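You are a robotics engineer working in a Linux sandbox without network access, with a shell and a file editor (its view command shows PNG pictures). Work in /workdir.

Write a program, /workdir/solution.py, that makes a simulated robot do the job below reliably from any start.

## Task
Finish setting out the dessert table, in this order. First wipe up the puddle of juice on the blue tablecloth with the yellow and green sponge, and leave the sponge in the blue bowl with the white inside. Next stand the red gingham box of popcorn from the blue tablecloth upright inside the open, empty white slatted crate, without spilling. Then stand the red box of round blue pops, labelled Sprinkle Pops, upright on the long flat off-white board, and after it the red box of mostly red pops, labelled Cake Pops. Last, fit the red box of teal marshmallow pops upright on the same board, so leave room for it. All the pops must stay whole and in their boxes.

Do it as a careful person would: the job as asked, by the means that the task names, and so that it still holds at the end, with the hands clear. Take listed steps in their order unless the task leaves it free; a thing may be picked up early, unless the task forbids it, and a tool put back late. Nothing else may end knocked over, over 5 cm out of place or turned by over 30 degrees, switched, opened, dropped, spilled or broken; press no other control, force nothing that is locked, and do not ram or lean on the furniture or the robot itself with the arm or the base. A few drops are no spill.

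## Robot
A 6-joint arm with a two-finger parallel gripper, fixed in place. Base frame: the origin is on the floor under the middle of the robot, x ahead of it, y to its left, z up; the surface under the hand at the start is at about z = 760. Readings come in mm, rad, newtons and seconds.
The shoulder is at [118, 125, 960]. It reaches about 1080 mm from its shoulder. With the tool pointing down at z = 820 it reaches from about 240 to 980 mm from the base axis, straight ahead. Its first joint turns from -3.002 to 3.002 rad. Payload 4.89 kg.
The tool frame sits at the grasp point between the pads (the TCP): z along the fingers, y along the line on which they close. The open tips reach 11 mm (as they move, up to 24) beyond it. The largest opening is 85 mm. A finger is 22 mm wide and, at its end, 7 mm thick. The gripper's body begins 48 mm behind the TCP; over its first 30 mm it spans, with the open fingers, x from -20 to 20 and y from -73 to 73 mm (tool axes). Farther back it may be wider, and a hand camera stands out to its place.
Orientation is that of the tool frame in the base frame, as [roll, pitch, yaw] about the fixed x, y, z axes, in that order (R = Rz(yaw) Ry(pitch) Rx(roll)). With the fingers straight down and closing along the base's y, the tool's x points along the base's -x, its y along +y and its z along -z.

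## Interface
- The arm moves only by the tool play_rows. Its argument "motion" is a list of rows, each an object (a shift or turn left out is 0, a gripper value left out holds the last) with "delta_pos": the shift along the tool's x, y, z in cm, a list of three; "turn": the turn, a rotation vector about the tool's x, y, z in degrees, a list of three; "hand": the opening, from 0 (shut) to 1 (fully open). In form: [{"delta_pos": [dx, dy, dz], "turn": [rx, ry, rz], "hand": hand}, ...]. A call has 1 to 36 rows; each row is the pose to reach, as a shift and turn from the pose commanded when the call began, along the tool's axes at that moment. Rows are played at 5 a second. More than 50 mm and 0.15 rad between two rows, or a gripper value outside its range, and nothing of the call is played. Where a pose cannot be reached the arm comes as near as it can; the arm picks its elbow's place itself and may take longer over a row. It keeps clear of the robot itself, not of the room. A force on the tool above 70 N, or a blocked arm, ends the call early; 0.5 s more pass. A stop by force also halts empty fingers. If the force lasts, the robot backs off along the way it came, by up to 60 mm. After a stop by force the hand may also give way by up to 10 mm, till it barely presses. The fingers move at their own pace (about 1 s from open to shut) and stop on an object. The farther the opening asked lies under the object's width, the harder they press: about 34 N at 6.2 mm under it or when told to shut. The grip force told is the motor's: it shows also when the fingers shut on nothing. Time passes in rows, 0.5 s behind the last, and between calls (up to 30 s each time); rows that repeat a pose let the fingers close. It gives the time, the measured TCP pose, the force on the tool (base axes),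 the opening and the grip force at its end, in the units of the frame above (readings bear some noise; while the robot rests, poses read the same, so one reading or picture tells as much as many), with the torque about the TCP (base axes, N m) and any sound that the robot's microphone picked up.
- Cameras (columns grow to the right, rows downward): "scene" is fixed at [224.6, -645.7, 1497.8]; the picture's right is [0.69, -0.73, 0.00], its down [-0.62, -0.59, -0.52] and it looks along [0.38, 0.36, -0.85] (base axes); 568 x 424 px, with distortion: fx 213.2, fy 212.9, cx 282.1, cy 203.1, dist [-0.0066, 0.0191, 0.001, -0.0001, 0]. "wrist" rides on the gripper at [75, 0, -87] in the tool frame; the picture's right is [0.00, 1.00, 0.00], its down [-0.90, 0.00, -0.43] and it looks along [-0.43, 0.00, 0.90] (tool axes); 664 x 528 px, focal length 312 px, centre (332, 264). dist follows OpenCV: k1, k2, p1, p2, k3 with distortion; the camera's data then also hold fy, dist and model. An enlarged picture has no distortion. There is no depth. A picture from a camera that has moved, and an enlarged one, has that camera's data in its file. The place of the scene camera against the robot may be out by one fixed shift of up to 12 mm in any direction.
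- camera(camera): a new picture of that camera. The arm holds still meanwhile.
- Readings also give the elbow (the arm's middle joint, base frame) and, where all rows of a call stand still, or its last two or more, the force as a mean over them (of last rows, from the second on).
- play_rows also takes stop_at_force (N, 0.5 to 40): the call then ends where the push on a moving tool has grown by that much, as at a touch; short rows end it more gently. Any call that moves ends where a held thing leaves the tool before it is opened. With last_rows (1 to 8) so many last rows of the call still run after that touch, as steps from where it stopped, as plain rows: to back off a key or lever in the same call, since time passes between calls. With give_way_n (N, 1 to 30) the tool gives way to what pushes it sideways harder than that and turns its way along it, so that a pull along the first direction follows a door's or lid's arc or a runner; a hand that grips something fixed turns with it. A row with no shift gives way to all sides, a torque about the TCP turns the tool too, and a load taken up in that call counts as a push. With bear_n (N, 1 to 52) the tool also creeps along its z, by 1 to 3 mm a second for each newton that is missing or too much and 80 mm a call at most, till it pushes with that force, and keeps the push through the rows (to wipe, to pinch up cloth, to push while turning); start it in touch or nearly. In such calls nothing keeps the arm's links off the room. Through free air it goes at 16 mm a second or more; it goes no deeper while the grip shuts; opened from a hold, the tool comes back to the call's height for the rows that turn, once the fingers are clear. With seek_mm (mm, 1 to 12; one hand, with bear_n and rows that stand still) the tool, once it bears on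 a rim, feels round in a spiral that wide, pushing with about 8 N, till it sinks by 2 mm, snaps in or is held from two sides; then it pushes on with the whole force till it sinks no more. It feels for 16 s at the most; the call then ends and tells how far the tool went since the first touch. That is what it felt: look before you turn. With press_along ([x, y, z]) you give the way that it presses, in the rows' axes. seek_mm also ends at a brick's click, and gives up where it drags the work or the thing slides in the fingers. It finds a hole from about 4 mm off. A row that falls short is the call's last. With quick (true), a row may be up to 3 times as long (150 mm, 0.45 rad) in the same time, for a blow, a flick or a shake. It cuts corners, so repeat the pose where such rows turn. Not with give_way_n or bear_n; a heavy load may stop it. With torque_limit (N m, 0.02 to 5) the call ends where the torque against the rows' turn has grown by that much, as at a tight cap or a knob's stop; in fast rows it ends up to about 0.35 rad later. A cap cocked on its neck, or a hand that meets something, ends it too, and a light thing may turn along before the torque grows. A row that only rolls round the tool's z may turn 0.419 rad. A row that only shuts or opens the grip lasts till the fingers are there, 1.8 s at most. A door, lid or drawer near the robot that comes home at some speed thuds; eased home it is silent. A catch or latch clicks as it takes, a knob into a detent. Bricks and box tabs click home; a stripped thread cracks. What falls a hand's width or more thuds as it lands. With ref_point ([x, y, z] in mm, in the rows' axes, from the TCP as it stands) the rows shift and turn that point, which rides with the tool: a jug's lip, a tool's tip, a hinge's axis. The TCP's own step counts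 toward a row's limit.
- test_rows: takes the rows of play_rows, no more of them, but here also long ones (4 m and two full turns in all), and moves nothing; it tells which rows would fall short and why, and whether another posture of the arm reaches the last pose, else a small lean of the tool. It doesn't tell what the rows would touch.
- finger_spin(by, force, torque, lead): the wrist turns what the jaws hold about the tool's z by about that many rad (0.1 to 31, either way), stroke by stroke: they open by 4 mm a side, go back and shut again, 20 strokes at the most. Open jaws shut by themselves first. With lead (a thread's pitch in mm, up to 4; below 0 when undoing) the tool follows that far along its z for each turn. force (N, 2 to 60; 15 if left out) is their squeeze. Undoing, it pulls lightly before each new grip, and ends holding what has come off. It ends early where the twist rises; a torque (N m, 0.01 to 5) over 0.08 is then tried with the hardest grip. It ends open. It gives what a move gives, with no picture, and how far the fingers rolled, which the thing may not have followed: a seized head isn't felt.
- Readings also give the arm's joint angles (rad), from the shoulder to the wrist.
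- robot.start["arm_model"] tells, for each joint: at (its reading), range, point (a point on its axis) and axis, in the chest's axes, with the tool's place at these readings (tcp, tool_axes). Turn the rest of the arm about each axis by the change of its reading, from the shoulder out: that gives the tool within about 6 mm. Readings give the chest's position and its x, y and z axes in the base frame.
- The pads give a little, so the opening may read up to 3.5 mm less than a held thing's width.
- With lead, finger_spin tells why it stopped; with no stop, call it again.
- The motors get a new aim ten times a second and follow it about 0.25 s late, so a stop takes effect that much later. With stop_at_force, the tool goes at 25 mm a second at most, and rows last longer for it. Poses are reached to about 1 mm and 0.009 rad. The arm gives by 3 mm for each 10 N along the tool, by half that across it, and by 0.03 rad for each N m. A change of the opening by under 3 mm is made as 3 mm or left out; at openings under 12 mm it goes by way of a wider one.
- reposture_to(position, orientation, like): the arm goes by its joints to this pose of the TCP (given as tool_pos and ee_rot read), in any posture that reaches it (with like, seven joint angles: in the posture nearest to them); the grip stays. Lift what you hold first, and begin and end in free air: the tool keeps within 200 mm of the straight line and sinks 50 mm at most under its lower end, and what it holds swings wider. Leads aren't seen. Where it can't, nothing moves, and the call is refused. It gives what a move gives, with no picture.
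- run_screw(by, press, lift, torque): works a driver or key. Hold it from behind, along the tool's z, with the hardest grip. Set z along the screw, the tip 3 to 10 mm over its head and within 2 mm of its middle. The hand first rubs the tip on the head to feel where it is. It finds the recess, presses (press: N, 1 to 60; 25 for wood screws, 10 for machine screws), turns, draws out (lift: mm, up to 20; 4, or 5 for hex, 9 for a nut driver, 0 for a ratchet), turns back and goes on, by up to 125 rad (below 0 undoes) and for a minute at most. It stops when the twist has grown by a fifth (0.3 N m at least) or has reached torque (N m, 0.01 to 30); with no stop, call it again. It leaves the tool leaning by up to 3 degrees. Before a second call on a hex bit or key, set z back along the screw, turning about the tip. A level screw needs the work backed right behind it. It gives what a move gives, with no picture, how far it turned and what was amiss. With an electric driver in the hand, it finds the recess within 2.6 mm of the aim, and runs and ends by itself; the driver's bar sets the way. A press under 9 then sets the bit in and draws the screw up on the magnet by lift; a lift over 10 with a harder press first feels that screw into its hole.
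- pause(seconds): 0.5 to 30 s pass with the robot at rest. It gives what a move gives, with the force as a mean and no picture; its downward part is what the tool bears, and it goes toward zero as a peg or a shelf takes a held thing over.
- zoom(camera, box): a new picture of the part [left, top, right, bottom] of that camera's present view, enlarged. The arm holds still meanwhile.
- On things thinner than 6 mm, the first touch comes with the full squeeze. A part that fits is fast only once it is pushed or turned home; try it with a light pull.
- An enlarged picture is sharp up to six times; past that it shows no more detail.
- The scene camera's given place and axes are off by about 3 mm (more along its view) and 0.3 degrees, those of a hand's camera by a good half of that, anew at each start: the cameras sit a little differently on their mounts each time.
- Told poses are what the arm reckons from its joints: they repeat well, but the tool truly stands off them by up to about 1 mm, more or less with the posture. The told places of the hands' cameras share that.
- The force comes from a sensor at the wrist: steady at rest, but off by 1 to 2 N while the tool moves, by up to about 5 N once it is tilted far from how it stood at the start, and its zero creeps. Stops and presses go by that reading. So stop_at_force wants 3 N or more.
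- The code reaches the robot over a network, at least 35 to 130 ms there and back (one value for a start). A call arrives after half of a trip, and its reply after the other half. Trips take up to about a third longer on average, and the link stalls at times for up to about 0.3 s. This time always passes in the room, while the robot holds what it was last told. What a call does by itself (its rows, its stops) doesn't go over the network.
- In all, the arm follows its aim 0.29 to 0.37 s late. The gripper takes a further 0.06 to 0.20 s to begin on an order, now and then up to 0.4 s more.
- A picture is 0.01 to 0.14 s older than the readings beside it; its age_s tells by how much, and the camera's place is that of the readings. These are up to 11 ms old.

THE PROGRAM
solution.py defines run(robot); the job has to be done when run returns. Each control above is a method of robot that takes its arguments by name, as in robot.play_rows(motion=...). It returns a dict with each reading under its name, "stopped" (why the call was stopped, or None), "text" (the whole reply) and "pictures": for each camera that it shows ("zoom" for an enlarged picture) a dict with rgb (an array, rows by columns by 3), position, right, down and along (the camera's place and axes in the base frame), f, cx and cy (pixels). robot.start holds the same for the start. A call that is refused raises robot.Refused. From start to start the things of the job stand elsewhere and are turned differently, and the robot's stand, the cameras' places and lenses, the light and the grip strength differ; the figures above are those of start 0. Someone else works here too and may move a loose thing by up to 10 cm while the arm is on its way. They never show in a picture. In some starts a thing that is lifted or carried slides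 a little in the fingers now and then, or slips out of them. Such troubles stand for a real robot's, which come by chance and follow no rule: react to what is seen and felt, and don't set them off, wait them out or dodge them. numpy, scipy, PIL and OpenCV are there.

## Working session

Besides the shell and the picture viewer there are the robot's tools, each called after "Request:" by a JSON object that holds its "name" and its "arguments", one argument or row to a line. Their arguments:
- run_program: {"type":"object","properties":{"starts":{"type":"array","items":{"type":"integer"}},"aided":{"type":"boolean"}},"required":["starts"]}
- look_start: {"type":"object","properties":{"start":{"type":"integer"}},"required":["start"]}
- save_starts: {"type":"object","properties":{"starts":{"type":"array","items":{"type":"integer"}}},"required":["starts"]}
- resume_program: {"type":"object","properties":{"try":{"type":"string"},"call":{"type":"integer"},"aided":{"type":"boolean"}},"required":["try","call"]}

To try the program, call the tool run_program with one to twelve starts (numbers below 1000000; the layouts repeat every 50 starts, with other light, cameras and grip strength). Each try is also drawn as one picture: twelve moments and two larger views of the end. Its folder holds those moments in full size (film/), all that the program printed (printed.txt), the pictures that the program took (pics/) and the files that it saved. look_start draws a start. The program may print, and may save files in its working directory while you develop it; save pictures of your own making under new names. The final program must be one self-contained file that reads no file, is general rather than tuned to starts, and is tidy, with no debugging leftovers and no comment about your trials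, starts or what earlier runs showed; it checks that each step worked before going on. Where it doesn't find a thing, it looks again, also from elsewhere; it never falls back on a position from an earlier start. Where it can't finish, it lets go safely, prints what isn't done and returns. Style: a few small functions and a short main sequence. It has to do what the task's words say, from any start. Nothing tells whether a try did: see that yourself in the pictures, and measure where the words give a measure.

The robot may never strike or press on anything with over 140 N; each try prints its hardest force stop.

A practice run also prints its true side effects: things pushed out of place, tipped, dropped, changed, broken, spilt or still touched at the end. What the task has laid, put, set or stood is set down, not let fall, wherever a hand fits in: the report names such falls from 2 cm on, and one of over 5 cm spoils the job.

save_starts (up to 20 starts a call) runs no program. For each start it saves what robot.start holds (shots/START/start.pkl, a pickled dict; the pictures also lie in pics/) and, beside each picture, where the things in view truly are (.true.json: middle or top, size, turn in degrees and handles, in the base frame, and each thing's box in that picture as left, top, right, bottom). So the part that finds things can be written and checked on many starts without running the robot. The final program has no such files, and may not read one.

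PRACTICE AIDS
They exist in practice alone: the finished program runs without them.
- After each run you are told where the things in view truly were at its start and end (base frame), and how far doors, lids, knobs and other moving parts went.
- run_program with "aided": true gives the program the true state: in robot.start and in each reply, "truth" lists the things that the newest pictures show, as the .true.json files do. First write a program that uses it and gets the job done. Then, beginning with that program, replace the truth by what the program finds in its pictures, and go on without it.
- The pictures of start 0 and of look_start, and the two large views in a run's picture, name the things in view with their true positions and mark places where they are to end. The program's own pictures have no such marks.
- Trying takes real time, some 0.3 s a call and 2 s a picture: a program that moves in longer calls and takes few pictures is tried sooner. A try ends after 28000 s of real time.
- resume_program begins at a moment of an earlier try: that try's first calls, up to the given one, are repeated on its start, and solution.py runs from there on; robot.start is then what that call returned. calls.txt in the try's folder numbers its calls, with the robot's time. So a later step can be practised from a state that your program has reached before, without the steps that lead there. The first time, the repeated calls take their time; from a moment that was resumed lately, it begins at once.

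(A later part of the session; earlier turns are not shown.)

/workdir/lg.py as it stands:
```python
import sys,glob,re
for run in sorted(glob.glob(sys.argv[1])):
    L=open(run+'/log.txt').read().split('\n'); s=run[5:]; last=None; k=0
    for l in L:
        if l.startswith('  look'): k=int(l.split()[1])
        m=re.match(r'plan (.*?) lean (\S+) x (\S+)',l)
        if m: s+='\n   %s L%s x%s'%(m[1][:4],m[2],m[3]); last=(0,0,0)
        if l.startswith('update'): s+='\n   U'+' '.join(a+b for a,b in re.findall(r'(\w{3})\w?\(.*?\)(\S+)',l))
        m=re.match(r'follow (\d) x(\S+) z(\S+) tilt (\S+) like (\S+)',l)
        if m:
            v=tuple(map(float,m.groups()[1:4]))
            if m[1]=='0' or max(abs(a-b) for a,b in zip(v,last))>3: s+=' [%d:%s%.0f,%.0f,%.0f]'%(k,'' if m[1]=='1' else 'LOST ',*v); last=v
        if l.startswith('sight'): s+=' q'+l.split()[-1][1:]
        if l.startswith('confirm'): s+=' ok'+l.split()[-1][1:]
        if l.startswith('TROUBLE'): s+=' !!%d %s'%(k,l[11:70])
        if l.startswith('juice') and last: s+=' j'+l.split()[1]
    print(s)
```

Request:
{"name": "run_program", "arguments": {
  "starts": [512,517,519,520,521,523,524,525,526,528,529,530]
}}

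```text
start 512: the program ran to its end; ended at 375 s after 179 calls; force stops 0; side effects: none; picture: runs/023_start512/film.png
truly, at the start (base frame, mm): sponge middle [331.0, -252.0, 776.0]; spare bowl top [618.0, -28.0, 768.0], turned -44.0 degrees; gingham popcorn box middle [183.0, -561.0, 842.0], turned -2.0 degrees; sprinkle pop box middle [651.0, -438.0, 816.0], turned -135.0 degrees; long white board middle [874.0, -553.0, 764.0], turned -135.0 degrees; cake pop box middle [743.0, -276.0, 816.0], turned -135.0 degrees; marshmallow pop box middle [439.0, -438.0, 816.0], turned -135.0 degrees; marshmallow pop middle [460.0, -397.0, 859.0], turned -136.0 degrees; marshmallow pop middle [443.0, -414.0, 864.0], turned -135.0 degrees; marshmallow pop middle [472.0, -427.0, 862.0], turned -134.0 degrees; marshmallow pop middle [426.0, -430.0, 865.0], turned -135.0 degrees; marshmallow pop middle [455.0, -444.0, 866.0], turned -135.0 degrees; marshmallow pop middle [439.0, -460.0, 868.0], turned -135.0 degrees; marshmallow pop middle [411.0, -446.0, 859.0], turned -134.0 degrees; marshmallow pop middle [423.0, -475.0, 865.0], turned -136.0 degrees; blue sprinkle cake pop middle [621.0, -448.0, 864.0], turned -134.0 degrees
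truly, at the end (base frame, mm): sponge middle [617.0, -32.0, 784.0]; gingham popcorn box middle [613.0, -867.0, 848.0], turned 114.0 degrees; sprinkle pop box middle [792.0, -637.0, 825.0], turned 135.0 degrees; long white board middle [874.0, -553.0, 764.0], turned -135.0 degrees; cake pop box middle [955.0, -467.0, 825.0], turned 135.0 degrees; marshmallow pop box middle [872.0, -551.0, 825.0], turned 136.0 degrees; blue sprinkle cake pop middle [764.0, -641.0, 882.0], turned 135.0 degrees; blue sprinkle cake pop middle [782.0, -607.0, 873.0], turned 139.0 degrees; blue sprinkle cake pop middle [786.0, -664.0, 883.0], turned 136.0 degrees; marshmallow pop middle [835.0, -537.0, 874.0], turned 135.0 degrees; blue sprinkle cake pop middle [808.0, -685.0, 884.0], turned 136.0 degrees; chocolate cake pop middle [806.0, -630.0, 869.0], turned 135.0 degrees; marshmallow pop middle [851.0, -553.0, 877.0], turned 137.0 degrees; marshmallow pop middle [847.0, -507.0, 873.0], turned 137.0 degrees; marshmallow pop middle [867.0, -568.0, 874.0], turned 136.0 degrees; wrapped sailboat biscuit middle [631.0, -680.0, 831.0], turned -168.0 degrees
truly, parts that move: right medium pinwheel vanes turns from 0 (shut) to 360 (open) degrees: 0 at the start, 0 to 0 on the way, 0 at the end
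The dessert table is set out.

start 517: the program ran to its end; ended at 374 s after 181 calls; force stops 0; side effects: none; picture: runs/023_start517/film.png
truly, at the start (base frame, mm): sponge middle [210.0, -323.0, 776.0]; spare bowl top [603.0, 26.0, 768.0], turned 128.0 degrees; gingham popcorn box middle [187.0, -535.0, 842.0], turned -149.0 degrees; right popcorn crate top [576.0, -833.0, 766.0], turned -157.0 degrees; sprinkle pop box middle [615.0, -403.0, 816.0], turned -135.0 degrees; long white board middle [839.0, -518.0, 764.0], turned -135.0 degrees; cake pop box middle [707.0, -240.0, 816.0], turned -135.0 degrees; marshmallow pop box middle [403.0, -403.0, 816.0], turned -135.0 degrees; marshmallow pop middle [358.0, -428.0, 864.0], turned -134.0 degrees; marshmallow pop middle [376.0, -411.0, 859.0], turned -134.0 degrees; marshmallow pop middle [388.0, -440.0, 865.0], turned -136.0 degrees; marshmallow pop middle [391.0, -395.0, 865.0], turned -135.0 degrees; marshmallow pop middle [404.0, -425.0, 868.0], turned -135.0 degrees; marshmallow pop middle [407.0, -378.0, 864.0], turned -135.0 degrees; marshmallow pop middle [420.0, -408.0, 866.0], turned -135.0 degrees; marshmallow pop middle [436.0, -392.0, 862.0], turned -134.0 degrees
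truly, at the end (base frame, mm): sponge middle [601.0, 27.0, 784.0]; spare bowl top [603.0, 26.0, 768.0], turned 128.0 degrees; gingham popcorn box middle [572.0, -831.0, 848.0], turned -66.0 degrees; sprinkle pop box middle [754.0, -605.0, 825.0], turned 135.0 degrees; long white board middle [839.0, -518.0, 764.0], turned -135.0 degrees; cake pop box middle [919.0, -437.0, 825.0], turned 135.0 degrees; marshmallow pop box middle [835.0, -517.0, 825.0], turned 136.0 degrees; blue sprinkle cake pop middle [725.0, -609.0, 882.0], turned 134.0 degrees; blue sprinkle cake pop middle [747.0, -631.0, 883.0], turned 135.0 degrees; blue sprinkle cake pop middle [744.0, -575.0, 873.0], turned 141.0 degrees; blue sprinkle cake pop middle [769.0, -653.0, 884.0], turned 136.0 degrees; chocolate cake pop middle [767.0, -599.0, 869.0], turned 134.0 degrees; marshmallow pop middle [798.0, -503.0, 874.0], turned 136.0 degrees; marshmallow pop middle [814.0, -518.0, 877.0], turned 137.0 degrees; marshmallow pop middle [810.0, -473.0, 873.0], turned 138.0 degrees; marshmallow pop middle [830.0, -534.0, 874.0], turned 137.0 degrees
truly, parts that move: right medium pinwheel vanes turns from 0 (shut) to 360 (open) degrees: 0 at the start, 0 to 0 on the way, 0 at the end
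The dessert table is set out.

start 519: the program ran to its end; ended at 383 s after 183 calls; force stops 0; side effects: none; picture: runs/023_start519/film.png
truly, at the start (base frame, mm): sponge middle [263.0, -335.0, 776.0]; spare bowl top [674.0, 87.0, 768.0], turned 51.0 degrees; gingham popcorn box middle [97.0, -497.0, 842.0], turned -8.0 degrees; right popcorn crate top [577.0, -832.0, 766.0], turned -157.0 degrees; sprinkle pop box middle [615.0, -403.0, 816.0], turned -135.0 degrees; long white board middle [839.0, -517.0, 764.0], turned -135.0 degrees; cake pop box middle [707.0, -240.0, 816.0], turned -135.0 degrees; marshmallow pop box middle [403.0, -403.0, 816.0], turned -135.0 degrees; serving bowl middle [674.0, 87.0, 810.0], turned 51.0 degrees; red cake pop middle [730.0, -197.0, 861.0], turned -136.0 degrees; red cake pop middle [700.0, -227.0, 855.0], turned -135.0 degrees; red cake pop middle [747.0, -224.0, 862.0], turned -134.0 degrees; red cake pop middle [722.0, -249.0, 864.0], turned -135.0 degrees
truly, at the end (base frame, mm): sponge middle [670.0, 87.0, 784.0]; gingham popcorn box middle [575.0, -831.0, 848.0], turned 113.0 degrees; sprinkle pop box middle [757.0, -601.0, 825.0], turned 134.0 degrees; long white board middle [839.0, -517.0, 764.0], turned -135.0 degrees; cake pop box middle [927.0, -434.0, 825.0], turned 135.0 degrees; marshmallow pop box middle [840.0, -516.0, 825.0], turned 135.0 degrees; blue sprinkle cake pop middle [729.0, -605.0, 882.0], turned 134.0 degrees; blue sprinkle cake pop middle [751.0, -627.0, 883.0], turned 135.0 degrees; blue sprinkle cake pop middle [748.0, -571.0, 873.0], turned 135.0 degrees; blue sprinkle cake pop middle [773.0, -649.0, 884.0], turned 136.0 degrees; chocolate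 cake pop middle [771.0, -595.0, 869.0], turned 134.0 degrees; marshmallow pop middle [803.0, -501.0, 874.0], turned 135.0 degrees; marshmallow pop middle [819.0, -517.0, 877.0], turned 136.0 degrees; marshmallow pop middle [835.0, -533.0, 875.0], turned 136.0 degrees; marshmallow pop middle [815.0, -472.0, 873.0], turned 136.0 degrees; wrapped sailboat biscuit middle [595.0, -645.0, 831.0], turned -168.0 degrees
The dessert table is set out.

start 520: the program ran to its end; ended at 524 s after 274 calls; force stops 0; side effects: none; picture: runs/023_start520/film.png
truly, at the start (base frame, mm): sponge middle [283.0, -353.0, 776.0]; spare bowl top [651.0, 28.0, 768.0], turned -135.0 degrees; gingham popcorn box middle [94.0, -465.0, 842.0], turned -138.0 degrees; sprinkle pop box middle [580.0, -438.0, 816.0], turned -135.0 degrees; long white board middle [803.0, -553.0, 764.0], turned -135.0 degrees; cake pop box middle [672.0, -276.0, 816.0], turned -135.0 degrees; marshmallow pop box middle [368.0, -438.0, 816.0], turned -135.0 degrees; marshmallow pop middle [389.0, -397.0, 859.0], turned -136.0 degrees; marshmallow pop middle [372.0, -414.0, 864.0], turned -135.0 degrees; marshmallow pop middle [401.0, -427.0, 862.0], turned -134.0 degrees; marshmallow pop middle [356.0, -430.0, 865.0], turned -135.0 degrees; marshmallow pop middle [385.0, -444.0, 866.0], turned -135.0 degrees; marshmallow pop middle [369.0, -460.0, 868.0], turned -135.0 degrees; marshmallow pop middle [341.0, -446.0, 859.0], turned -134.0 degrees; marshmallow pop middle [353.0, -475.0, 865.0], turned -136.0 degrees; blue sprinkle cake pop middle [550.0, -448.0, 864.0], turned -134.0 degrees
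truly, at the end (base frame, mm): sponge middle [647.0, 28.0, 784.0]; spare bowl top [651.0, 28.0, 768.0], turned -135.0 degrees; gingham popcorn box middle [539.0, -862.0, 848.0], turned -67.0 degrees; right popcorn crate top [541.0, -868.0, 766.0], turned -157.0 degrees; sprinkle pop box middle [719.0, -634.0, 825.0], turned 134.0 degrees; long white board middle [803.0, -553.0, 764.0], turned -135.0 degrees; cake pop box middle [884.0, -463.0, 825.0], turned 135.0 degrees; marshmallow pop box middle [705.0, -443.0, 816.0], turned -117.0 degrees; marshmallow pop middle [714.0, -398.0, 859.0], turned -119.0 degrees; marshmallow pop middle [702.0, -419.0, 864.0], turned -116.0 degrees; marshmallow pop middle [733.0, -422.0, 862.0], turned -118.0 degrees; marshmallow pop middle [723.0, -443.0, 865.0], turned -120.0 degrees; marshmallow pop middle [691.0, -439.0, 865.0], turned -115.0 degrees; blue sprinkle cake pop middle [850.0, -452.0, 872.0], turned 134.0 degrees; marshmallow pop middle [713.0, -464.0, 868.0], turned -116.0 degrees; marshmallow pop middle [682.0, -459.0, 859.0], turned -115.0 degrees
truly, parts that move: right medium pinwheel vanes turns from 0 (shut) to 360 (open) degrees: 0 at the start, 0 to 0 on the way, 0 at the end
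Looking again: the marshmallow pops slid in the fingers.
Looking again: the arm did not get through (fell short).
While letting go: the marshmallow pops would not go down on its spot.
Looking again: the arm did not get through (fell short).
Looking again: the arm did not get through (fell short).
Looking again: the arm did not get through (fell short).
Looking again: the arm did not get through (fell short).
Looking again: the arm did not get through (fell short).
Looking again: the arm did not get through (fell short).
Looking again: the arm did not get through (fell short).
Looking again: the arm did not get through (fell short).
Looking again: the arm did not get through (fell short).
Looking again: the arm did not get through (fell short).
Looking again: the arm did not get through (fell short).
Looking again: the arm did not get through (fell short).
Looking again: the arm did not get through (fell short).
Not done: marshmallow pops

start 521: the program ran to its end; ended at 386 s after 187 calls; force stops 0; side effects: none; picture: runs/023_start521/film.png
truly, at the start (base frame, mm): sponge middle [271.0, -327.0, 776.0]; spare bowl top [686.0, 64.0, 768.0], turned -135.0 degrees; gingham popcorn box middle [123.0, -406.0, 842.0], turned 122.0 degrees; sprinkle pop box middle [615.0, -403.0, 816.0], turned -135.0 degrees; long white board middle [839.0, -517.0, 764.0], turned -135.0 degrees; cake pop box middle [707.0, -240.0, 816.0], turned -135.0 degrees; marshmallow pop box middle [403.0, -403.0, 816.0], turned -135.0 degrees; marshmallow pop middle [407.0, -378.0, 864.0], turned -135.0 degrees; marshmallow pop middle [425.0, -362.0, 859.0], turned -136.0 degrees; marshmallow pop middle [436.0, -392.0, 862.0], turned -134.0 degrees; marshmallow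 pop middle [420.0, -408.0, 866.0], turned -135.0 degrees; marshmallow pop middle [391.0, -395.0, 865.0], turned -135.0 degrees; marshmallow pop middle [404.0, -425.0, 868.0], turned -135.0 degrees; blue sprinkle cake pop middle [585.0, -413.0, 864.0], turned -134.0 degrees; marshmallow pop middle [376.0, -411.0, 859.0], turned -134.0 degrees; marshmallow pop middle [388.0, -440.0, 865.0], turned -136.0 degrees
truly, at the end (base frame, mm): sponge middle [684.0, 63.0, 784.0]; gingham popcorn box middle [576.0, -830.0, 848.0], turned -68.0 degrees; sprinkle pop box middle [754.0, -598.0, 825.0], turned 135.0 degrees; long white board middle [839.0, -517.0, 764.0], turned -135.0 degrees; cake pop box middle [923.0, -434.0, 825.0], turned 134.0 degrees; marshmallow pop box middle [838.0, -516.0, 825.0], turned 135.0 degrees; blue sprinkle cake pop middle [725.0, -603.0, 882.0], turned 135.0 degrees; blue sprinkle cake pop middle [747.0, -625.0, 883.0], turned 135.0 degrees; blue sprinkle cake pop middle [744.0, -568.0, 873.0], turned 136.0 degrees; blue sprinkle cake pop middle [769.0, -647.0, 884.0], turned 135.0 degrees; chocolate cake pop middle [767.0, -592.0, 869.0], turned 135.0 degrees; marshmallow pop middle [801.0, -500.0, 874.0], turned 134.0 degrees; marshmallow pop middle [817.0, -516.0, 877.0], turned 136.0 degrees; marshmallow pop middle [833.0, -532.0, 874.0], turned 135.0 degrees; marshmallow pop middle [814.0, -471.0, 873.0], turned 136.0 degrees; wrapped sailboat biscuit middle [595.0, -645.0, 831.0], turned -168.0 degrees
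truly, parts that move: right medium pinwheel vanes turns from 0 (shut) to 360 (open) degrees: 0 at the start, 0 to 0 on the way, 0 at the end
The dessert table is set out.

start 523: the program ran to its end; ended at 388 s after 172 calls; force stops 0; side effects: none; picture: runs/023_start523/film.png
truly, at the start (base frame, mm): sponge middle [321.0, -192.0, 776.0]; spare bowl top [625.0, 38.0, 768.0], turned -50.0 degrees; gingham popcorn box middle [57.0, -487.0, 842.0], turned 43.0 degrees; sprinkle pop box middle [615.0, -403.0, 816.0], turned -135.0 degrees; long white board middle [839.0, -517.0, 764.0], turned -135.0 degrees; cake pop box middle [707.0, -240.0, 816.0], turned -135.0 degrees; marshmallow pop box middle [403.0, -403.0, 816.0], turned -135.0 degrees; red cake pop middle [730.0, -197.0, 861.0], turned -136.0 degrees; red cake pop middle [700.0, -227.0, 855.0], turned -135.0 degrees; blue sprinkle cake pop middle [697.0, -274.0, 863.0], turned -136.0 degrees; red cake pop middle [722.0, -249.0, 864.0], turned -135.0 degrees; red cake pop middle [747.0, -224.0, 862.0], turned -134.0 degrees; marshmallow pop middle [425.0, -362.0, 859.0], turned -136.0 degrees; serving bowl middle [625.0, 38.0, 810.0], turned -50.0 degrees; marshmallow pop middle [407.0, -378.0, 864.0], turned -135.0 degrees; marshmallow pop middle [436.0, -392.0, 862.0], turned -134.0 degrees
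truly, at the end (base frame, mm): sponge middle [624.0, 35.0, 784.0]; gingham popcorn box middle [581.0, -829.0, 848.0], turned 114.0 degrees; sprinkle pop box middle [759.0, -600.0, 825.0], turned 134.0 degrees; long white board middle [839.0, -517.0, 764.0], turned -135.0 degrees; cake pop box middle [927.0, -433.0, 825.0], turned 135.0 degrees; marshmallow pop box middle [842.0, -516.0, 825.0], turned 134.0 degrees; blue sprinkle cake pop middle [731.0, -603.0, 882.0], turned 134.0 degrees; blue sprinkle cake pop middle [753.0, -626.0, 883.0], turned 135.0 degrees; blue sprinkle cake pop middle [750.0, -570.0, 873.0], turned 136.0 degrees; blue sprinkle cake pop middle [774.0, -648.0, 884.0], turned 136.0 degrees; chocolate cake pop middle [773.0, -593.0, 869.0], turned 134.0 degrees; marshmallow pop middle [805.0, -500.0, 874.0], turned 134.0 degrees; marshmallow pop middle [820.0, -516.0, 877.0], turned 135.0 degrees; marshmallow pop middle [836.0, -533.0, 874.0], turned 135.0 degrees; marshmallow pop middle [818.0, -471.0, 873.0], turned 135.0 degrees; wrapped sailboat biscuit middle [595.0, -645.0, 831.0], turned -168.0 degrees
The dessert table is set out.

start 524: the program ran to its end; ended at 397 s after 181 calls; force stops 0; side effects: none; picture: runs/023_start524/film.png
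truly, at the start (base frame, mm): sponge middle [325.0, -253.0, 776.0]; spare bowl top [773.0, 122.0, 768.0], turned 141.0 degrees; gingham popcorn box middle [279.0, -392.0, 842.0], turned -71.0 degrees; sprinkle pop box middle [686.0, -403.0, 816.0], turned -135.0 degrees; long white board middle [909.0, -517.0, 764.0], turned -135.0 degrees; cake pop box middle [778.0, -240.0, 816.0], turned -135.0 degrees; marshmallow pop box middle [474.0, -403.0, 816.0], turned -135.0 degrees; marshmallow pop middle [429.0, -428.0, 864.0], turned -134.0 degrees; marshmallow pop middle [459.0, -440.0, 865.0], turned -136.0 degrees; marshmallow pop middle [447.0, -411.0, 859.0], turned -134.0 degrees; marshmallow pop middle [462.0, -395.0, 865.0], turned -135.0 degrees; marshmallow pop middle [475.0, -425.0, 868.0], turned -135.0 degrees; side plate middle [28.0, -651.0, 770.0], turned -135.0 degrees; wrapped lifebuoy biscuit middle [324.0, -729.0, 831.0], turned -164.0 degrees; marshmallow pop middle [478.0, -378.0, 864.0], turned -135.0 degrees; wrapped lifebuoy biscuit middle [325.0, -729.0, 813.0], turned -167.0 degrees
truly, at the end (base frame, mm): gingham popcorn box middle [653.0, -840.0, 848.0], turned -64.0 degrees; sprinkle pop box middle [836.0, -609.0, 825.0], turned 134.0 degrees; long white board middle [909.0, -517.0, 764.0], turned -135.0 degrees; cake pop box middle [1003.0, -444.0, 825.0], turned 133.0 degrees; marshmallow pop box middle [918.0, -525.0, 825.0], turned 133.0 degrees; blue sprinkle cake pop middle [807.0, -613.0, 882.0], turned 133.0 degrees; blue sprinkle cake pop middle [827.0, -579.0, 873.0], turned 134.0 degrees; blue sprinkle cake pop middle [829.0, -636.0, 883.0], turned 134.0 degrees; marshmallow pop middle [882.0, -509.0, 874.0], turned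 132.0 degrees; blue sprinkle cake pop middle [850.0, -658.0, 884.0], turned 135.0 degrees; chocolate cake pop middle [850.0, -603.0, 869.0], turned 133.0 degrees; marshmallow pop middle [896.0, -526.0, 877.0], turned 134.0 degrees; wrapped sailboat biscuit middle [666.0, -645.0, 831.0], turned -168.0 degrees; marshmallow pop middle [895.0, -480.0, 873.0], turned 134.0 degrees; marshmallow pop middle [912.0, -542.0, 874.0], turned 134.0 degrees; wrapped lifebuoy biscuit middle [552.0, -675.0, 831.0], turned -167.0 degrees
truly, parts that move: right medium pinwheel vanes turns from 0 (shut) to 360 (open) degrees: 0 at the start, 0 to 0 on the way, 0 at the end
The dessert table is set out.

start 525: the program ran to its end; ended at 389 s after 187 calls; force stops 0; side effects: none; picture: runs/023_start525/film.png
truly, at the start (base frame, mm): sponge middle [348.0, -303.0, 776.0]; spare bowl top [614.0, 52.0, 768.0], turned -137.0 degrees; gingham popcorn box middle [198.0, -355.0, 842.0], turned -174.0 degrees; sprinkle pop box middle [615.0, -403.0, 816.0], turned -135.0 degrees; long white board middle [839.0, -518.0, 764.0], turned -135.0 degrees; cake pop box middle [707.0, -240.0, 816.0], turned -135.0 degrees; marshmallow pop box middle [403.0, -403.0, 816.0], turned -135.0 degrees; serving bowl middle [614.0, 52.0, 810.0], turned -137.0 degrees; red cake pop middle [730.0, -198.0, 861.0], turned -136.0 degrees; red cake pop middle [700.0, -227.0, 855.0], turned -135.0 degrees; red cake pop middle [747.0, -224.0, 862.0], turned -134.0 degrees; red cake pop middle [721.0, -250.0, 864.0], turned -135.0 degrees; blue sprinkle cake pop middle [697.0, -274.0, 863.0], turned -136.0 degrees
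truly, at the end (base frame, mm): sponge middle [611.0, 51.0, 784.0]; gingham popcorn box middle [579.0, -829.0, 848.0], turned -66.0 degrees; sprinkle pop box middle [759.0, -602.0, 825.0], turned 135.0 degrees; long white board middle [839.0, -518.0, 764.0], turned -135.0 degrees; cake pop box middle [925.0, -437.0, 825.0], turned 135.0 degrees; marshmallow pop box middle [840.0, -519.0, 825.0], turned 134.0 degrees; blue sprinkle cake pop middle [730.0, -606.0, 882.0], turned 134.0 degrees; blue sprinkle cake pop middle [752.0, -629.0, 883.0], turned 135.0 degrees; blue sprinkle cake pop middle [749.0, -573.0, 873.0], turned 135.0 degrees; blue sprinkle cake pop middle [774.0, -650.0, 884.0], turned 136.0 degrees; chocolate cake pop middle [772.0, -596.0, 869.0], turned 134.0 degrees; marshmallow pop middle [804.0, -503.0, 874.0], turned 134.0 degrees; marshmallow pop middle [819.0, -519.0, 877.0], turned 135.0 degrees; marshmallow pop middle [835.0, -536.0, 875.0], turned 135.0 degrees; marshmallow pop middle [816.0, -474.0, 873.0], turned 136.0 degrees; wrapped sailboat biscuit middle [595.0, -645.0, 831.0], turned -168.0 degrees
The dessert table is set out.

start 526: the program ran to its end; ended at 977 s after 462 calls; force stops 0; side effects: none; picture: runs/023_start526/film.png
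truly, at the start (base frame, mm): sponge middle [111.0, -380.0, 776.0]; spare bowl top [651.0, 28.0, 768.0], turned -135.0 degrees; gingham popcorn box middle [84.0, -578.0, 842.0], turned -142.0 degrees; sprinkle pop box middle [580.0, -438.0, 816.0], turned -135.0 degrees; long white board middle [803.0, -553.0, 764.0], turned -135.0 degrees; cake pop box middle [672.0, -276.0, 816.0], turned -135.0 degrees; marshmallow pop box middle [368.0, -438.0, 816.0], turned -135.0 degrees; marshmallow pop middle [372.0, -414.0, 864.0], turned -135.0 degrees; marshmallow pop middle [389.0, -397.0, 859.0], turned -136.0 degrees; marshmallow pop middle [356.0, -430.0, 865.0], turned -135.0 degrees; marshmallow pop middle [401.0, -427.0, 862.0], turned -134.0 degrees; marshmallow pop middle [385.0, -444.0, 866.0], turned -135.0 degrees; marshmallow pop middle [369.0, -460.0, 868.0], turned -135.0 degrees; marshmallow pop middle [341.0, -446.0, 859.0], turned -134.0 degrees; marshmallow pop middle [323.0, -463.0, 864.0], turned -134.0 degrees; marshmallow pop middle [353.0, -475.0, 865.0], turned -136.0 degrees
truly, at the end (base frame, mm): sponge middle [644.0, 27.0, 785.0]; spare bowl top [651.0, 28.0, 768.0], turned -135.0 degrees; gingham popcorn box middle [545.0, -868.0, 848.0], turned -66.0 degrees; sprinkle pop box middle [723.0, -636.0, 825.0], turned 134.0 degrees; long white board middle [803.0, -553.0, 764.0], turned -135.0 degrees; cake pop box middle [891.0, -470.0, 825.0], turned 135.0 degrees; marshmallow pop box middle [484.0, -404.0, 816.0], turned -149.0 degrees
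truly, parts that move: right medium pinwheel vanes turns from 0 (shut) to 360 (open) degrees: 0 at the start, 0 to 0 on the way, 0 at the end
Looking again: the marshmallow pops slid in the fingers.
Looking again: there is no free way for the arm.
Looking again: there is no free way for the arm.
Looking again: there is no free way for the arm.
Looking again: there is no free way for the arm.
Looking again: there is no free way for the arm.
Looking again: there is no free way for the arm.
Looking again: there is no free way for the arm.
Looking again: there is no free way for the arm.
Looking again: there is no free way for the arm.
Looking again: there is no free way for the arm.
Looking again: there is no free way for the arm.
Looking again: there is no free way for the arm.
Looking again: there is no free way for the arm.
Looking again: there is no free way for the arm.
Not done: marshmallow pops

start 528: the program ran to its end; ended at 407 s after 194 calls; force stops 0; side effects: none; picture: runs/023_start528/film.png
truly, at the start (base frame, mm): sponge middle [479.0, -295.0, 776.0]; spare bowl top [615.0, 34.0, 768.0], turned -135.0 degrees; gingham popcorn box middle [98.0, -414.0, 842.0], turned 117.0 degrees; right popcorn crate top [577.0, -832.0, 766.0], turned -157.0 degrees; sprinkle pop box middle [615.0, -403.0, 816.0], turned -135.0 degrees; long white board middle [839.0, -517.0, 764.0], turned -135.0 degrees; cake pop box middle [707.0, -240.0, 816.0], turned -135.0 degrees; marshmallow pop box middle [403.0, -403.0, 816.0], turned -135.0 degrees; marshmallow pop middle [359.0, -428.0, 864.0], turned -134.0 degrees; marshmallow pop middle [376.0, -411.0, 859.0], turned -134.0 degrees; marshmallow pop middle [388.0, -440.0, 865.0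], turned -136.0 degrees; marshmallow pop middle [391.0, -395.0, 865.0], turned -135.0 degrees; marshmallow pop middle [404.0, -425.0, 868.0], turned -135.0 degrees; marshmallow pop middle [407.0, -378.0, 864.0], turned -135.0 degrees; marshmallow pop middle [420.0, -408.0, 866.0], turned -135.0 degrees; marshmallow pop middle [425.0, -362.0, 859.0], turned -136.0 degrees
truly, at the end (base frame, mm): gingham popcorn box middle [578.0, -829.0, 848.0], turned -66.0 degrees; sprinkle pop box middle [758.0, -597.0, 825.0], turned 132.0 degrees; long white board middle [839.0, -517.0, 764.0], turned -135.0 degrees; cake pop box middle [925.0, -432.0, 825.0], turned 135.0 degrees; marshmallow pop box middle [840.0, -516.0, 825.0], turned 135.0 degrees; blue sprinkle cake pop middle [729.0, -600.0, 882.0], turned 132.0 degrees; blue sprinkle cake pop middle [750.0, -623.0, 883.0], turned 132.0 degrees; blue sprinkle cake pop middle [749.0, -567.0, 873.0], turned 136.0 degrees; blue sprinkle cake pop middle [770.0, -646.0, 884.0], turned 133.0 degrees; chocolate cake pop middle [771.0, -591.0, 869.0], turned 132.0 degrees; marshmallow pop middle [803.0, -500.0, 874.0], turned 135.0 degrees; marshmallow pop middle [819.0, -517.0, 877.0], turned 136.0 degrees; marshmallow pop middle [835.0, -532.0, 874.0], turned 136.0 degrees; marshmallow pop middle [815.0, -471.0, 873.0], turned 136.0 degrees; wrapped sailboat biscuit middle [595.0, -645.0, 831.0], turned -168.0 degrees; marshmallow pop middle [832.0, -489.0, 868.0], turned 136.0 degrees
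The dessert table is set out.

start 529: the program ran to its end; ended at 404 s after 184 calls; force stops 0; side effects: none; picture: runs/023_start529/film.png
truly, at the start (base frame, mm): sponge middle [350.0, -317.0, 776.0]; spare bowl top [779.0, 121.0, 768.0], turned -132.0 degrees; gingham popcorn box middle [192.0, -501.0, 842.0], turned 109.0 degrees; sprinkle pop box middle [686.0, -403.0, 816.0], turned -135.0 degrees; long white board middle [909.0, -518.0, 764.0], turned -135.0 degrees; cake pop box middle [778.0, -240.0, 816.0], turned -135.0 degrees; marshmallow pop box middle [474.0, -403.0, 816.0], turned -135.0 degrees; marshmallow pop middle [429.0, -428.0, 864.0], turned -134.0 degrees; marshmallow pop middle [459.0, -440.0, 865.0], turned -136.0 degrees; marshmallow pop middle [447.0, -411.0, 859.0], turned -134.0 degrees; marshmallow pop middle [475.0, -425.0, 868.0], turned -135.0 degrees; marshmallow pop middle [462.0, -395.0, 865.0], turned -135.0 degrees; wrapped lifebuoy biscuit middle [324.0, -729.0, 831.0], turned -164.0 degrees; marshmallow pop middle [491.0, -408.0, 866.0], turned -135.0 degrees; marshmallow pop middle [478.0, -378.0, 864.0], turned -135.0 degrees; striped menu card middle [406.0, -623.0, 799.0], turned -166.0 degrees
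truly, at the end (base frame, mm): sponge middle [775.0, 122.0, 784.0]; spare bowl top [779.0, 121.0, 768.0], turned -132.0 degrees; gingham popcorn box middle [643.0, -828.0, 848.0], turned -66.0 degrees; sprinkle pop box middle [822.0, -601.0, 825.0], turned 135.0 degrees; long white board middle [909.0, -518.0, 764.0], turned -135.0 degrees; cake pop box middle [989.0, -436.0, 825.0], turned 133.0 degrees; marshmallow pop box middle [905.0, -517.0, 825.0], turned 135.0 degrees; blue sprinkle cake pop middle [794.0, -605.0, 882.0], turned 134.0 degrees; blue sprinkle cake pop middle [813.0, -571.0, 873.0], turned 152.0 degrees; blue sprinkle cake pop middle [816.0, -627.0, 883.0], turned 135.0 degrees; blue sprinkle cake pop middle [838.0, -649.0, 884.0], turned 135.0 degrees; marshmallow pop middle [869.0, -502.0, 874.0], turned 135.0 degrees; chocolate cake pop middle [836.0, -595.0, 869.0], turned 134.0 degrees; marshmallow pop middle [884.0, -518.0, 877.0], turned 135.0 degrees; marshmallow pop middle [881.0, -473.0, 873.0], turned 136.0 degrees; wrapped sailboat biscuit middle [666.0, -645.0, 831.0], turned -168.0 degrees
truly, parts that move: right medium pinwheel vanes turns from 0 (shut) to 360 (open) degrees: 0 at the start, 0 to 0 on the way, 0 at the end; right large pinwheel vanes turns from 0 (shut) to 360 (open) degrees: -0 at the start, -0 to -0 on the way, -0 at the end
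The dessert table is set out.

start 530: the program ran to its end; ended at 381 s after 186 calls; force stops 0; side effects: none; picture: runs/023_start530/film.png
truly, at the start (base frame, mm): sponge middle [173.0, -375.0, 776.0]; spare bowl top [690.0, 122.0, 768.0], turned -145.0 degrees; gingham popcorn box middle [194.0, -556.0, 842.0], turned -84.0 degrees; right popcorn crate top [541.0, -868.0, 766.0], turned -157.0 degrees; sprinkle pop box middle [580.0, -438.0, 816.0], turned -135.0 degrees; long white board middle [803.0, -553.0, 764.0], turned -135.0 degrees; cake pop box middle [672.0, -276.0, 816.0], turned -135.0 degrees; marshmallow pop box middle [368.0, -438.0, 816.0], turned -135.0 degrees; red cake pop middle [694.0, -233.0, 861.0], turned -136.0 degrees; red cake pop middle [665.0, -263.0, 855.0], turned -135.0 degrees; red cake pop middle [712.0, -259.0, 862.0], turned -134.0 degrees; red cake pop middle [686.0, -285.0, 864.0], turned -135.0 degrees; blue sprinkle cake pop middle [661.0, -310.0, 863.0], turned -136.0 degrees; blue sprinkle cake pop middle [628.0, -423.0, 875.0], turned -134.0 degrees; chocolate cake pop middle [573.0, -425.0, 860.0], turned -135.0 degrees; blue sprinkle cake pop middle [607.0, -445.0, 874.0], turned -135.0 degrees
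truly, at the end (base frame, mm): gingham popcorn box middle [541.0, -864.0, 848.0], turned -67.0 degrees; sprinkle pop box middle [719.0, -636.0, 825.0], turned 134.0 degrees; long white board middle [803.0, -553.0, 764.0], turned -135.0 degrees; cake pop box middle [887.0, -468.0, 825.0], turned 135.0 degrees; marshmallow pop box middle [803.0, -551.0, 825.0], turned 135.0 degrees; blue sprinkle cake pop middle [691.0, -639.0, 882.0], turned 133.0 degrees; blue sprinkle cake pop middle [712.0, -662.0, 883.0], turned 134.0 degrees; blue sprinkle cake pop middle [710.0, -606.0, 873.0], turned 136.0 degrees; blue sprinkle cake pop middle [733.0, -685.0, 884.0], turned 135.0 degrees; chocolate cake pop middle [733.0, -630.0, 869.0], turned 133.0 degrees; marshmallow pop middle [766.0, -536.0, 874.0], turned 135.0 degrees; marshmallow pop middle [781.0, -552.0, 877.0], turned 136.0 degrees; marshmallow pop middle [778.0, -507.0, 873.0], turned 136.0 degrees; marshmallow pop middle [798.0, -568.0, 874.0], turned 136.0 degrees; marshmallow pop middle [795.0, -524.0, 868.0], turned 136.0 degrees; marshmallow pop middle [811.0, -539.0, 874.0], turned 135.0 degrees
truly, parts that move: right medium pinwheel vanes turns from 0 (shut) to 360 (open) degrees: 0 at the start, 0 to 0 on the way, 0 at the end
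The dessert table is set out.
```

```bash
cd /workdir; python lg.py 'runs/023_start52[06]' | cut -c1-250 | head -24; for s in 520 526; do echo == $s; n=$(grep -n "plan marsh" runs/023_start$s/log.txt | head -1 | cut -d: -f1); tail -n +$n runs/023_start$s/log.txt | grep -v -E "^  look|^moved $" | head -48 | cut -c1-210; done
```

```text
023_start520
   Ubow0.79 cra0.66 boa0.50 spo0.77 pop0.57 spr0.40 mar0.54 cak0.53
   spon L-10 x0 q.68 q.81 q.87 j0 ok.68
   popc L35 x31 q.42 q.46 q.48 [38:LOST -0,-0,-0] ok.68
   spri L45 x-32 q.72 q.75 q.83 [45:0,0,3] ok.72
   cake L55 x-34 q.72 q.83 q.86 ok.71
   mars L75 x-34 q.74 q.83 q.87 [70:3,-10,12] !!70 carry the marshmallow pops slid in the fingers [71:3,-10,20] j0
   Ubow0.71 cra0.49 boa0.27 spo0.84 pop0.07 spr0.46 cak0.37 mar0.46
   mars L75 x34 q.74 q.85 !!87 carry the arm did not get through (fell short) !!91 set_down the marshmallow pops would not go down on its spot j0
   Ubow0.69 cra0.47 boa0.20 spo0.77 pop0.08 spr0.41 cak0.40 mar0.63
   mars L75 x34 q.70 q.80 !!104 pick the arm did not get through (fell short)
023_start526
   Ubow0.88 cra0.67 boa0.50 spo0.84 pop0.39 spr0.50 cak0.51 mar0.59
   spon L0 x0 q.68 q.81 q.87 j0 ok.62
   popc L45 x31 q.45 q.50 q.50 [35:LOST -0,-0,-0] ok.73
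   spri L45 x-32 q.74 q.82 q.85 [43:0,-1,3] ok.73
   cake L55 x-34 q.73 q.83 q.87 ok.71
   mars L75 x-34 q.71 q.81 q.86 [67:-6,-20,6] !!67 carry the marshmallow pops slid in the fingers j0
   Ubow0.69 cra0.49 boa0.24 spo0.72 pop0.08 spr0.53 cak0.48 mar0.49
   mars L75 x-34 !!77 pick there is no free way for the arm j0
   Ubow0.65 cra0.46 boa0.24 spo0.63 pop0.08 spr0.48 cak0.58 mar0.49
   mars L75 x-34 !!86 pick there is no free way for the arm j0
   Ubow0.70 cra0.51 boa0.24 spo0.68 pop0.05 spr0.51 cak0.67 mar0.53
   mars L75 x-34 !!95 pick there is no free way for the arm j0
== 520
plan marshmallow pops lean 75 x -34 spot (802 -549 769 -45.2) access 16 19
sight marshmallow pops(369 -438 760 45.8) q 0.74
sight marshmallow pops(369 -438 760 45.1) q 0.83
sight marshmallow pops(369 -437 760 45.1) q 0.87
   play 13 None {'stop_at_force': 7} [ 345.1 -462.3  857.2] F [-4.   3.1  0.2] w 85.3 0.1 
   play 1 67.0 {} [ 345.  -462.3  857.4] F [-4.4  3.4  0.4] w 69.2 6.8 
   play 1 63.95 {} [ 344.8 -462.5  857.4] F [-4.4  3.1  0.1] w 68.4 15.6 
   play 1 60.9 {} [ 344.8 -462.5  857.4] F [-4.9  2.1  3.4] w 68.4 22.8 
pick done t=340
   play 19 None {'stop_at_force': 7} [ 455.  -419.6  886.9] F [-4.8  3.  -0.9] w 68.1 25.5 
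follow 1 x2.6 z-10.2 tilt 11.9 like 0.91
TROUBLE in carry the marshmallow pops slid in the fingers
   play 3 None {'stop_at_force': 4.5} [ 475.1 -409.9  892.7] F [-5.3  1.5 -0.1] w 68.1 25.6 
   play 14 None {'stop_at_force': 4.5} [ 474.6 -410.1  892.4] F [-3.9  2.5  0.6] w 68.1 26.0 stopped in row 3: the force on the tool changed by as much as was aske
follow 1 x2.6 z-9.7 tilt 19.9 like 0.92
   play 3 None {'stop_at_force': 4.5} [ 490.5 -401.7  899.5] F [-4.3  3.6 -2.2] w 68.1 25.4 
   play 13 None {'stop_at_force': 4.5} [ 489.5 -401.1  892.4] F [-4.3  3.2 -1.1] w 68.1 25.6 stopped in row 7: the force on the tool changed by as much as was aske
follow 1 x3.1 z-9.2 tilt 19.5 like 0.91
   play 19 None {'stop_at_force': 15} [ 455.6 -420.4  872.3] F [-6.6  4.4  4.1] w 68.1 25.8 stopped in row 19: the force on the tool changed by as much as was ask
   play 1 85.0 {} [ 455.6 -420.4  872.3] F [-3.4  3.4 -0.1] w 85.3 0.0 
withdraw done t=367
set_down done t=367
juice 0
update bowl(647 27 760 0.0)0.71 crat(540 -864 760 23.4)0.49 boar(802 -549 760 44.8)0.27 spon(647 28 768 90.0)0.84 popc(540 -864 766 113.4)0.07 spri(721 -637 769 -46.6)0.46 cake(887 -466 769 -44.8)0.37 mars(487 
plan marshmallow pops lean 75 x 34 spot (802 -549 769 134.8) access 36 19
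sight marshmallow pops(487 -402 760 24.5) q 0.74
sight marshmallow pops(484 -402 760 23.9) q 0.85
   play 14 None {'stop_at_force': 7} [ 515.6 -387.9  856.8] F [0.1 0.8 2.6] w 85.3 0.1 
   play 1 67.0 {} [ 515.3 -387.6  856.9] F [1.  0.  2.3] w 71.2 12.1 
   play 1 63.95 {} [ 515.1 -388.   856.9] F [0.1 0.3 2.5] w 70.7 20.9 
pick done t=417
   play 19 None {'stop_at_force': 7} [ 647.  -362.   894.4] F [-0.2  0.3 -0.1] w 70.7 21.1 
follow 1 x0.0 z0.0 tilt 0.0 like 0.97
   play 15 None {'stop_at_force': 7} [ 708.3 -399.5  891.7] F [-0.5  0.  -1.1] w 70.7 20.8 
follow 1 x-0.5 z-0.5 tilt 0.0 like 0.92
   play 15 None {'stop_at_force': 7} [ 721.5 -414.5  891. ] F [-0.5 -0.4 -1.2] w 70.7 20.8 
TROUBLE in carry the arm did not get through (fell short)
   play 7 None {'stop_at_force': 4.5} [ 721.1 -414.   878. ] F [-0.3 -0.1 -0.4] w 70.7 20.6 
   play 20 None {'stop_at_force': 4.5} [ 721.1 -414.   878.2] F [-0.6 -0.2 -0.2] w 70.7 20.6 
follow 1 x-1.0 z0.0 tilt -0.3 like 0.91
   play 5 None {'stop_at_force': 4.5} [ 721.1 -414.   878.2] F [-0.4  0.1 -0.3] w 70.7 21.0 
   play 20 None {'stop_at_force': 4.5} [ 721.1 -414.   878.2] F [-0.2 -0.2 -0.4] w 70.7 21.3 
follow 1 x-1.0 z0.0 tilt -0.3 like 0.91
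   play 5 None {'stop_at_force': 4.5} [ 721.1 -414.   878.2] F [-0.4  0.2 -0.1] w 70.7 20.9 
   play 20 None {'stop_at_force': 4.5} [ 721.1 -414.   878.2] F [-0.5 -0.2 -0.6] w 70.7 21.2 
follow 1 x-1.0 z0.0 tilt -0.3 like 0.91
   play 5 None {'stop_at_force': 4.5} [ 721.1 -414.   878.2] F [-0.4 -0.1 -0.4] w 70.7 21.0 
   play 20 None {'stop_at_force': 4.5} [ 721.1 -414.   878.2] F [-0.5  0.  -0.4] w 70.7 21.2 
== 526
plan marshmallow pops lean 75 x -34 spot (805 -549 769 -45.0) access 26 18
sight marshmallow pops(368 -443 760 40.9) q 0.71
sight marshmallow pops(365 -439 760 46.8) q 0.81
sight marshmallow pops(365 -439 760 46.8) q 0.86
   play 14 None {'stop_at_force': 7} [ 341.8 -463.6  856.8] F [ 5.4 -5.7  2.3] w 84.7 0.1 
   play 1 67.0 {} [ 341.7 -463.8  857. ] F [ 5.3 -5.7  2.5] w 69.6 10.6 
   play 1 63.95 {} [ 341.7 -464.   857.1] F [ 4.9 -5.5  2.2] w 69.1 17.2 
   play 1 60.9 {} [ 341.6 -464.1  857.2] F [ 4.8 -5.8  2.6] w 68.9 26.2 
pick done t=334
   play 19 None {'stop_at_force': 7} [ 452.8 -421.1  886.3] F [ 3.4 -4.9  2.4] w 67.9 27.1 
follow 1 x-5.9 z-20.2 tilt 5.6 like 0.89
TROUBLE in carry the marshmallow pops slid in the fingers
   play 3 None {'stop_at_force': 4.5} [ 467.9 -412.9  893.6] F [ 5.1 -5.4 -0.5] w 67.9 27.0 
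   play 14 None {'stop_at_force': 4.5} [ 468.1 -412.7  886.1] F [ 4.3 -4.5  1.7] w 67.9 27.3 stopped in row 7: the force on the tool changed by as much as was aske
follow 1 x-5.9 z-20.7 tilt 6.0 like 0.88
   play 7 None {'stop_at_force': 15} [ 459.5 -418.8  879.5] F [ 7.1 -2.2  9.1] w 67.9 27.3 
   play 1 85.0 {} [ 459.  -418.8  879.5] F [ 4.3 -4.9  2.3] w 85.2 0.0 
withdraw done t=354
set_down done t=354
juice 0
update bowl(646 28 760 0.0)0.69 crat(543 -866 760 23.7)0.49 boar(805 -549 760 45.0)0.24 spon(647 28 768 30.0)0.72 popc(543 -866 766 113.7)0.08 spri(720 -635 769 -46.4)0.53 cake(889 -468 769 -44.6)0.48 mars(480 
plan marshmallow pops lean 75 x -34 spot (805 -549 769 -45.0) access 18 18
TROUBLE in pick there is no free way for the arm
   play 1 85.0 {} [ 378.1 -667.9 1200.5] F [-1.1  0.8 -0.9] w 85.2 0.1 
withdraw done t=394
juice 0
update bowl(646 28 760 0.0)0.65 crat(543 -866 760 23.7)0.46 boar(805 -549 760 45.0)0.24 spon(647 28 768 30.0)0.63 popc(543 -866 766 113.7)0.08 spri(720 -635 769 -46.4)0.48 cake(889 -468 769 -44.6)0.58 mars(481 
plan marshmallow pops lean 75 x -34 spot (805 -549 769 -45.0) access 12 18
TROUBLE in pick there is no free way for the arm
   play 1 85.0 {} [ 211.8 -750.4 1199.6] F [-1.1  0.9 -0.6] w 85.2 0.1 
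withdraw done t=439
juice 0
update bowl(646 28 760 0.0)0.70 crat(543 -866 760 23.7)0.51 boar(805 -549 760 45.0)0.24 spon(647 28 768 30.0)0.68 popc(543 -866 766 113.7)0.05 spri(720 -635 769 -46.4)0.51 cake(889 -468 769 -44.6)0.67 mars(480 
plan marshmallow pops lean 75 x -34 spot (805 -549 769 -45.0) access 15 18
TROUBLE in pick there is no free way for the arm
   play 1 85.0 {} [ 282.5 -758.  1199.8] F [-1.3  0.2 -0.6] w 85.2 0.1 
withdraw done t=485
juice 0
update bowl(646 28 760 0.0)0.69 crat(543 -866 760 23.7)0.48 boar(805 -549 760 45.0)0.23 spon(647 28 768 30.0)0.71 popc(543 -866 766 113.7)0.08 spri(720 -635 769 -46.4)0.54 cake(889 -468 769 -44.6)0.50 mars(481 
plan marshmallow pops lean 75 x -34 spot (805 -549 769 -45.0) access 11 18
TROUBLE in pick there is no free way for the arm
   play 1 85.0 {} [ 380.4 -666.6 1199.4] F [-0.4  0.2 -1.2] w 85.2 0.1 
withdraw done t=529
juice 0
update bowl(646 28 760 0.0)0.66 crat(543 -866 760 23.7)0.49 boar(805 -549 760 45.0)0.24 spon(647 28 768 30.0)0.62 popc(543 -866 766 113.7)0.07 spri(720 -635 769 -46.4)0.47 cake(889 -468 769 -44.6)0.58 mars(481 
plan marshmallow pops lean 75 x -34 spot (805 -549 769 -45.0) access 18 18
TROUBLE in pick there is no free way for the arm
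   play 1 85.0 {} [ 214.8 -748.5 1201.5] F [-0.8  0.1 -0.3] w 85.2 0.1 
```

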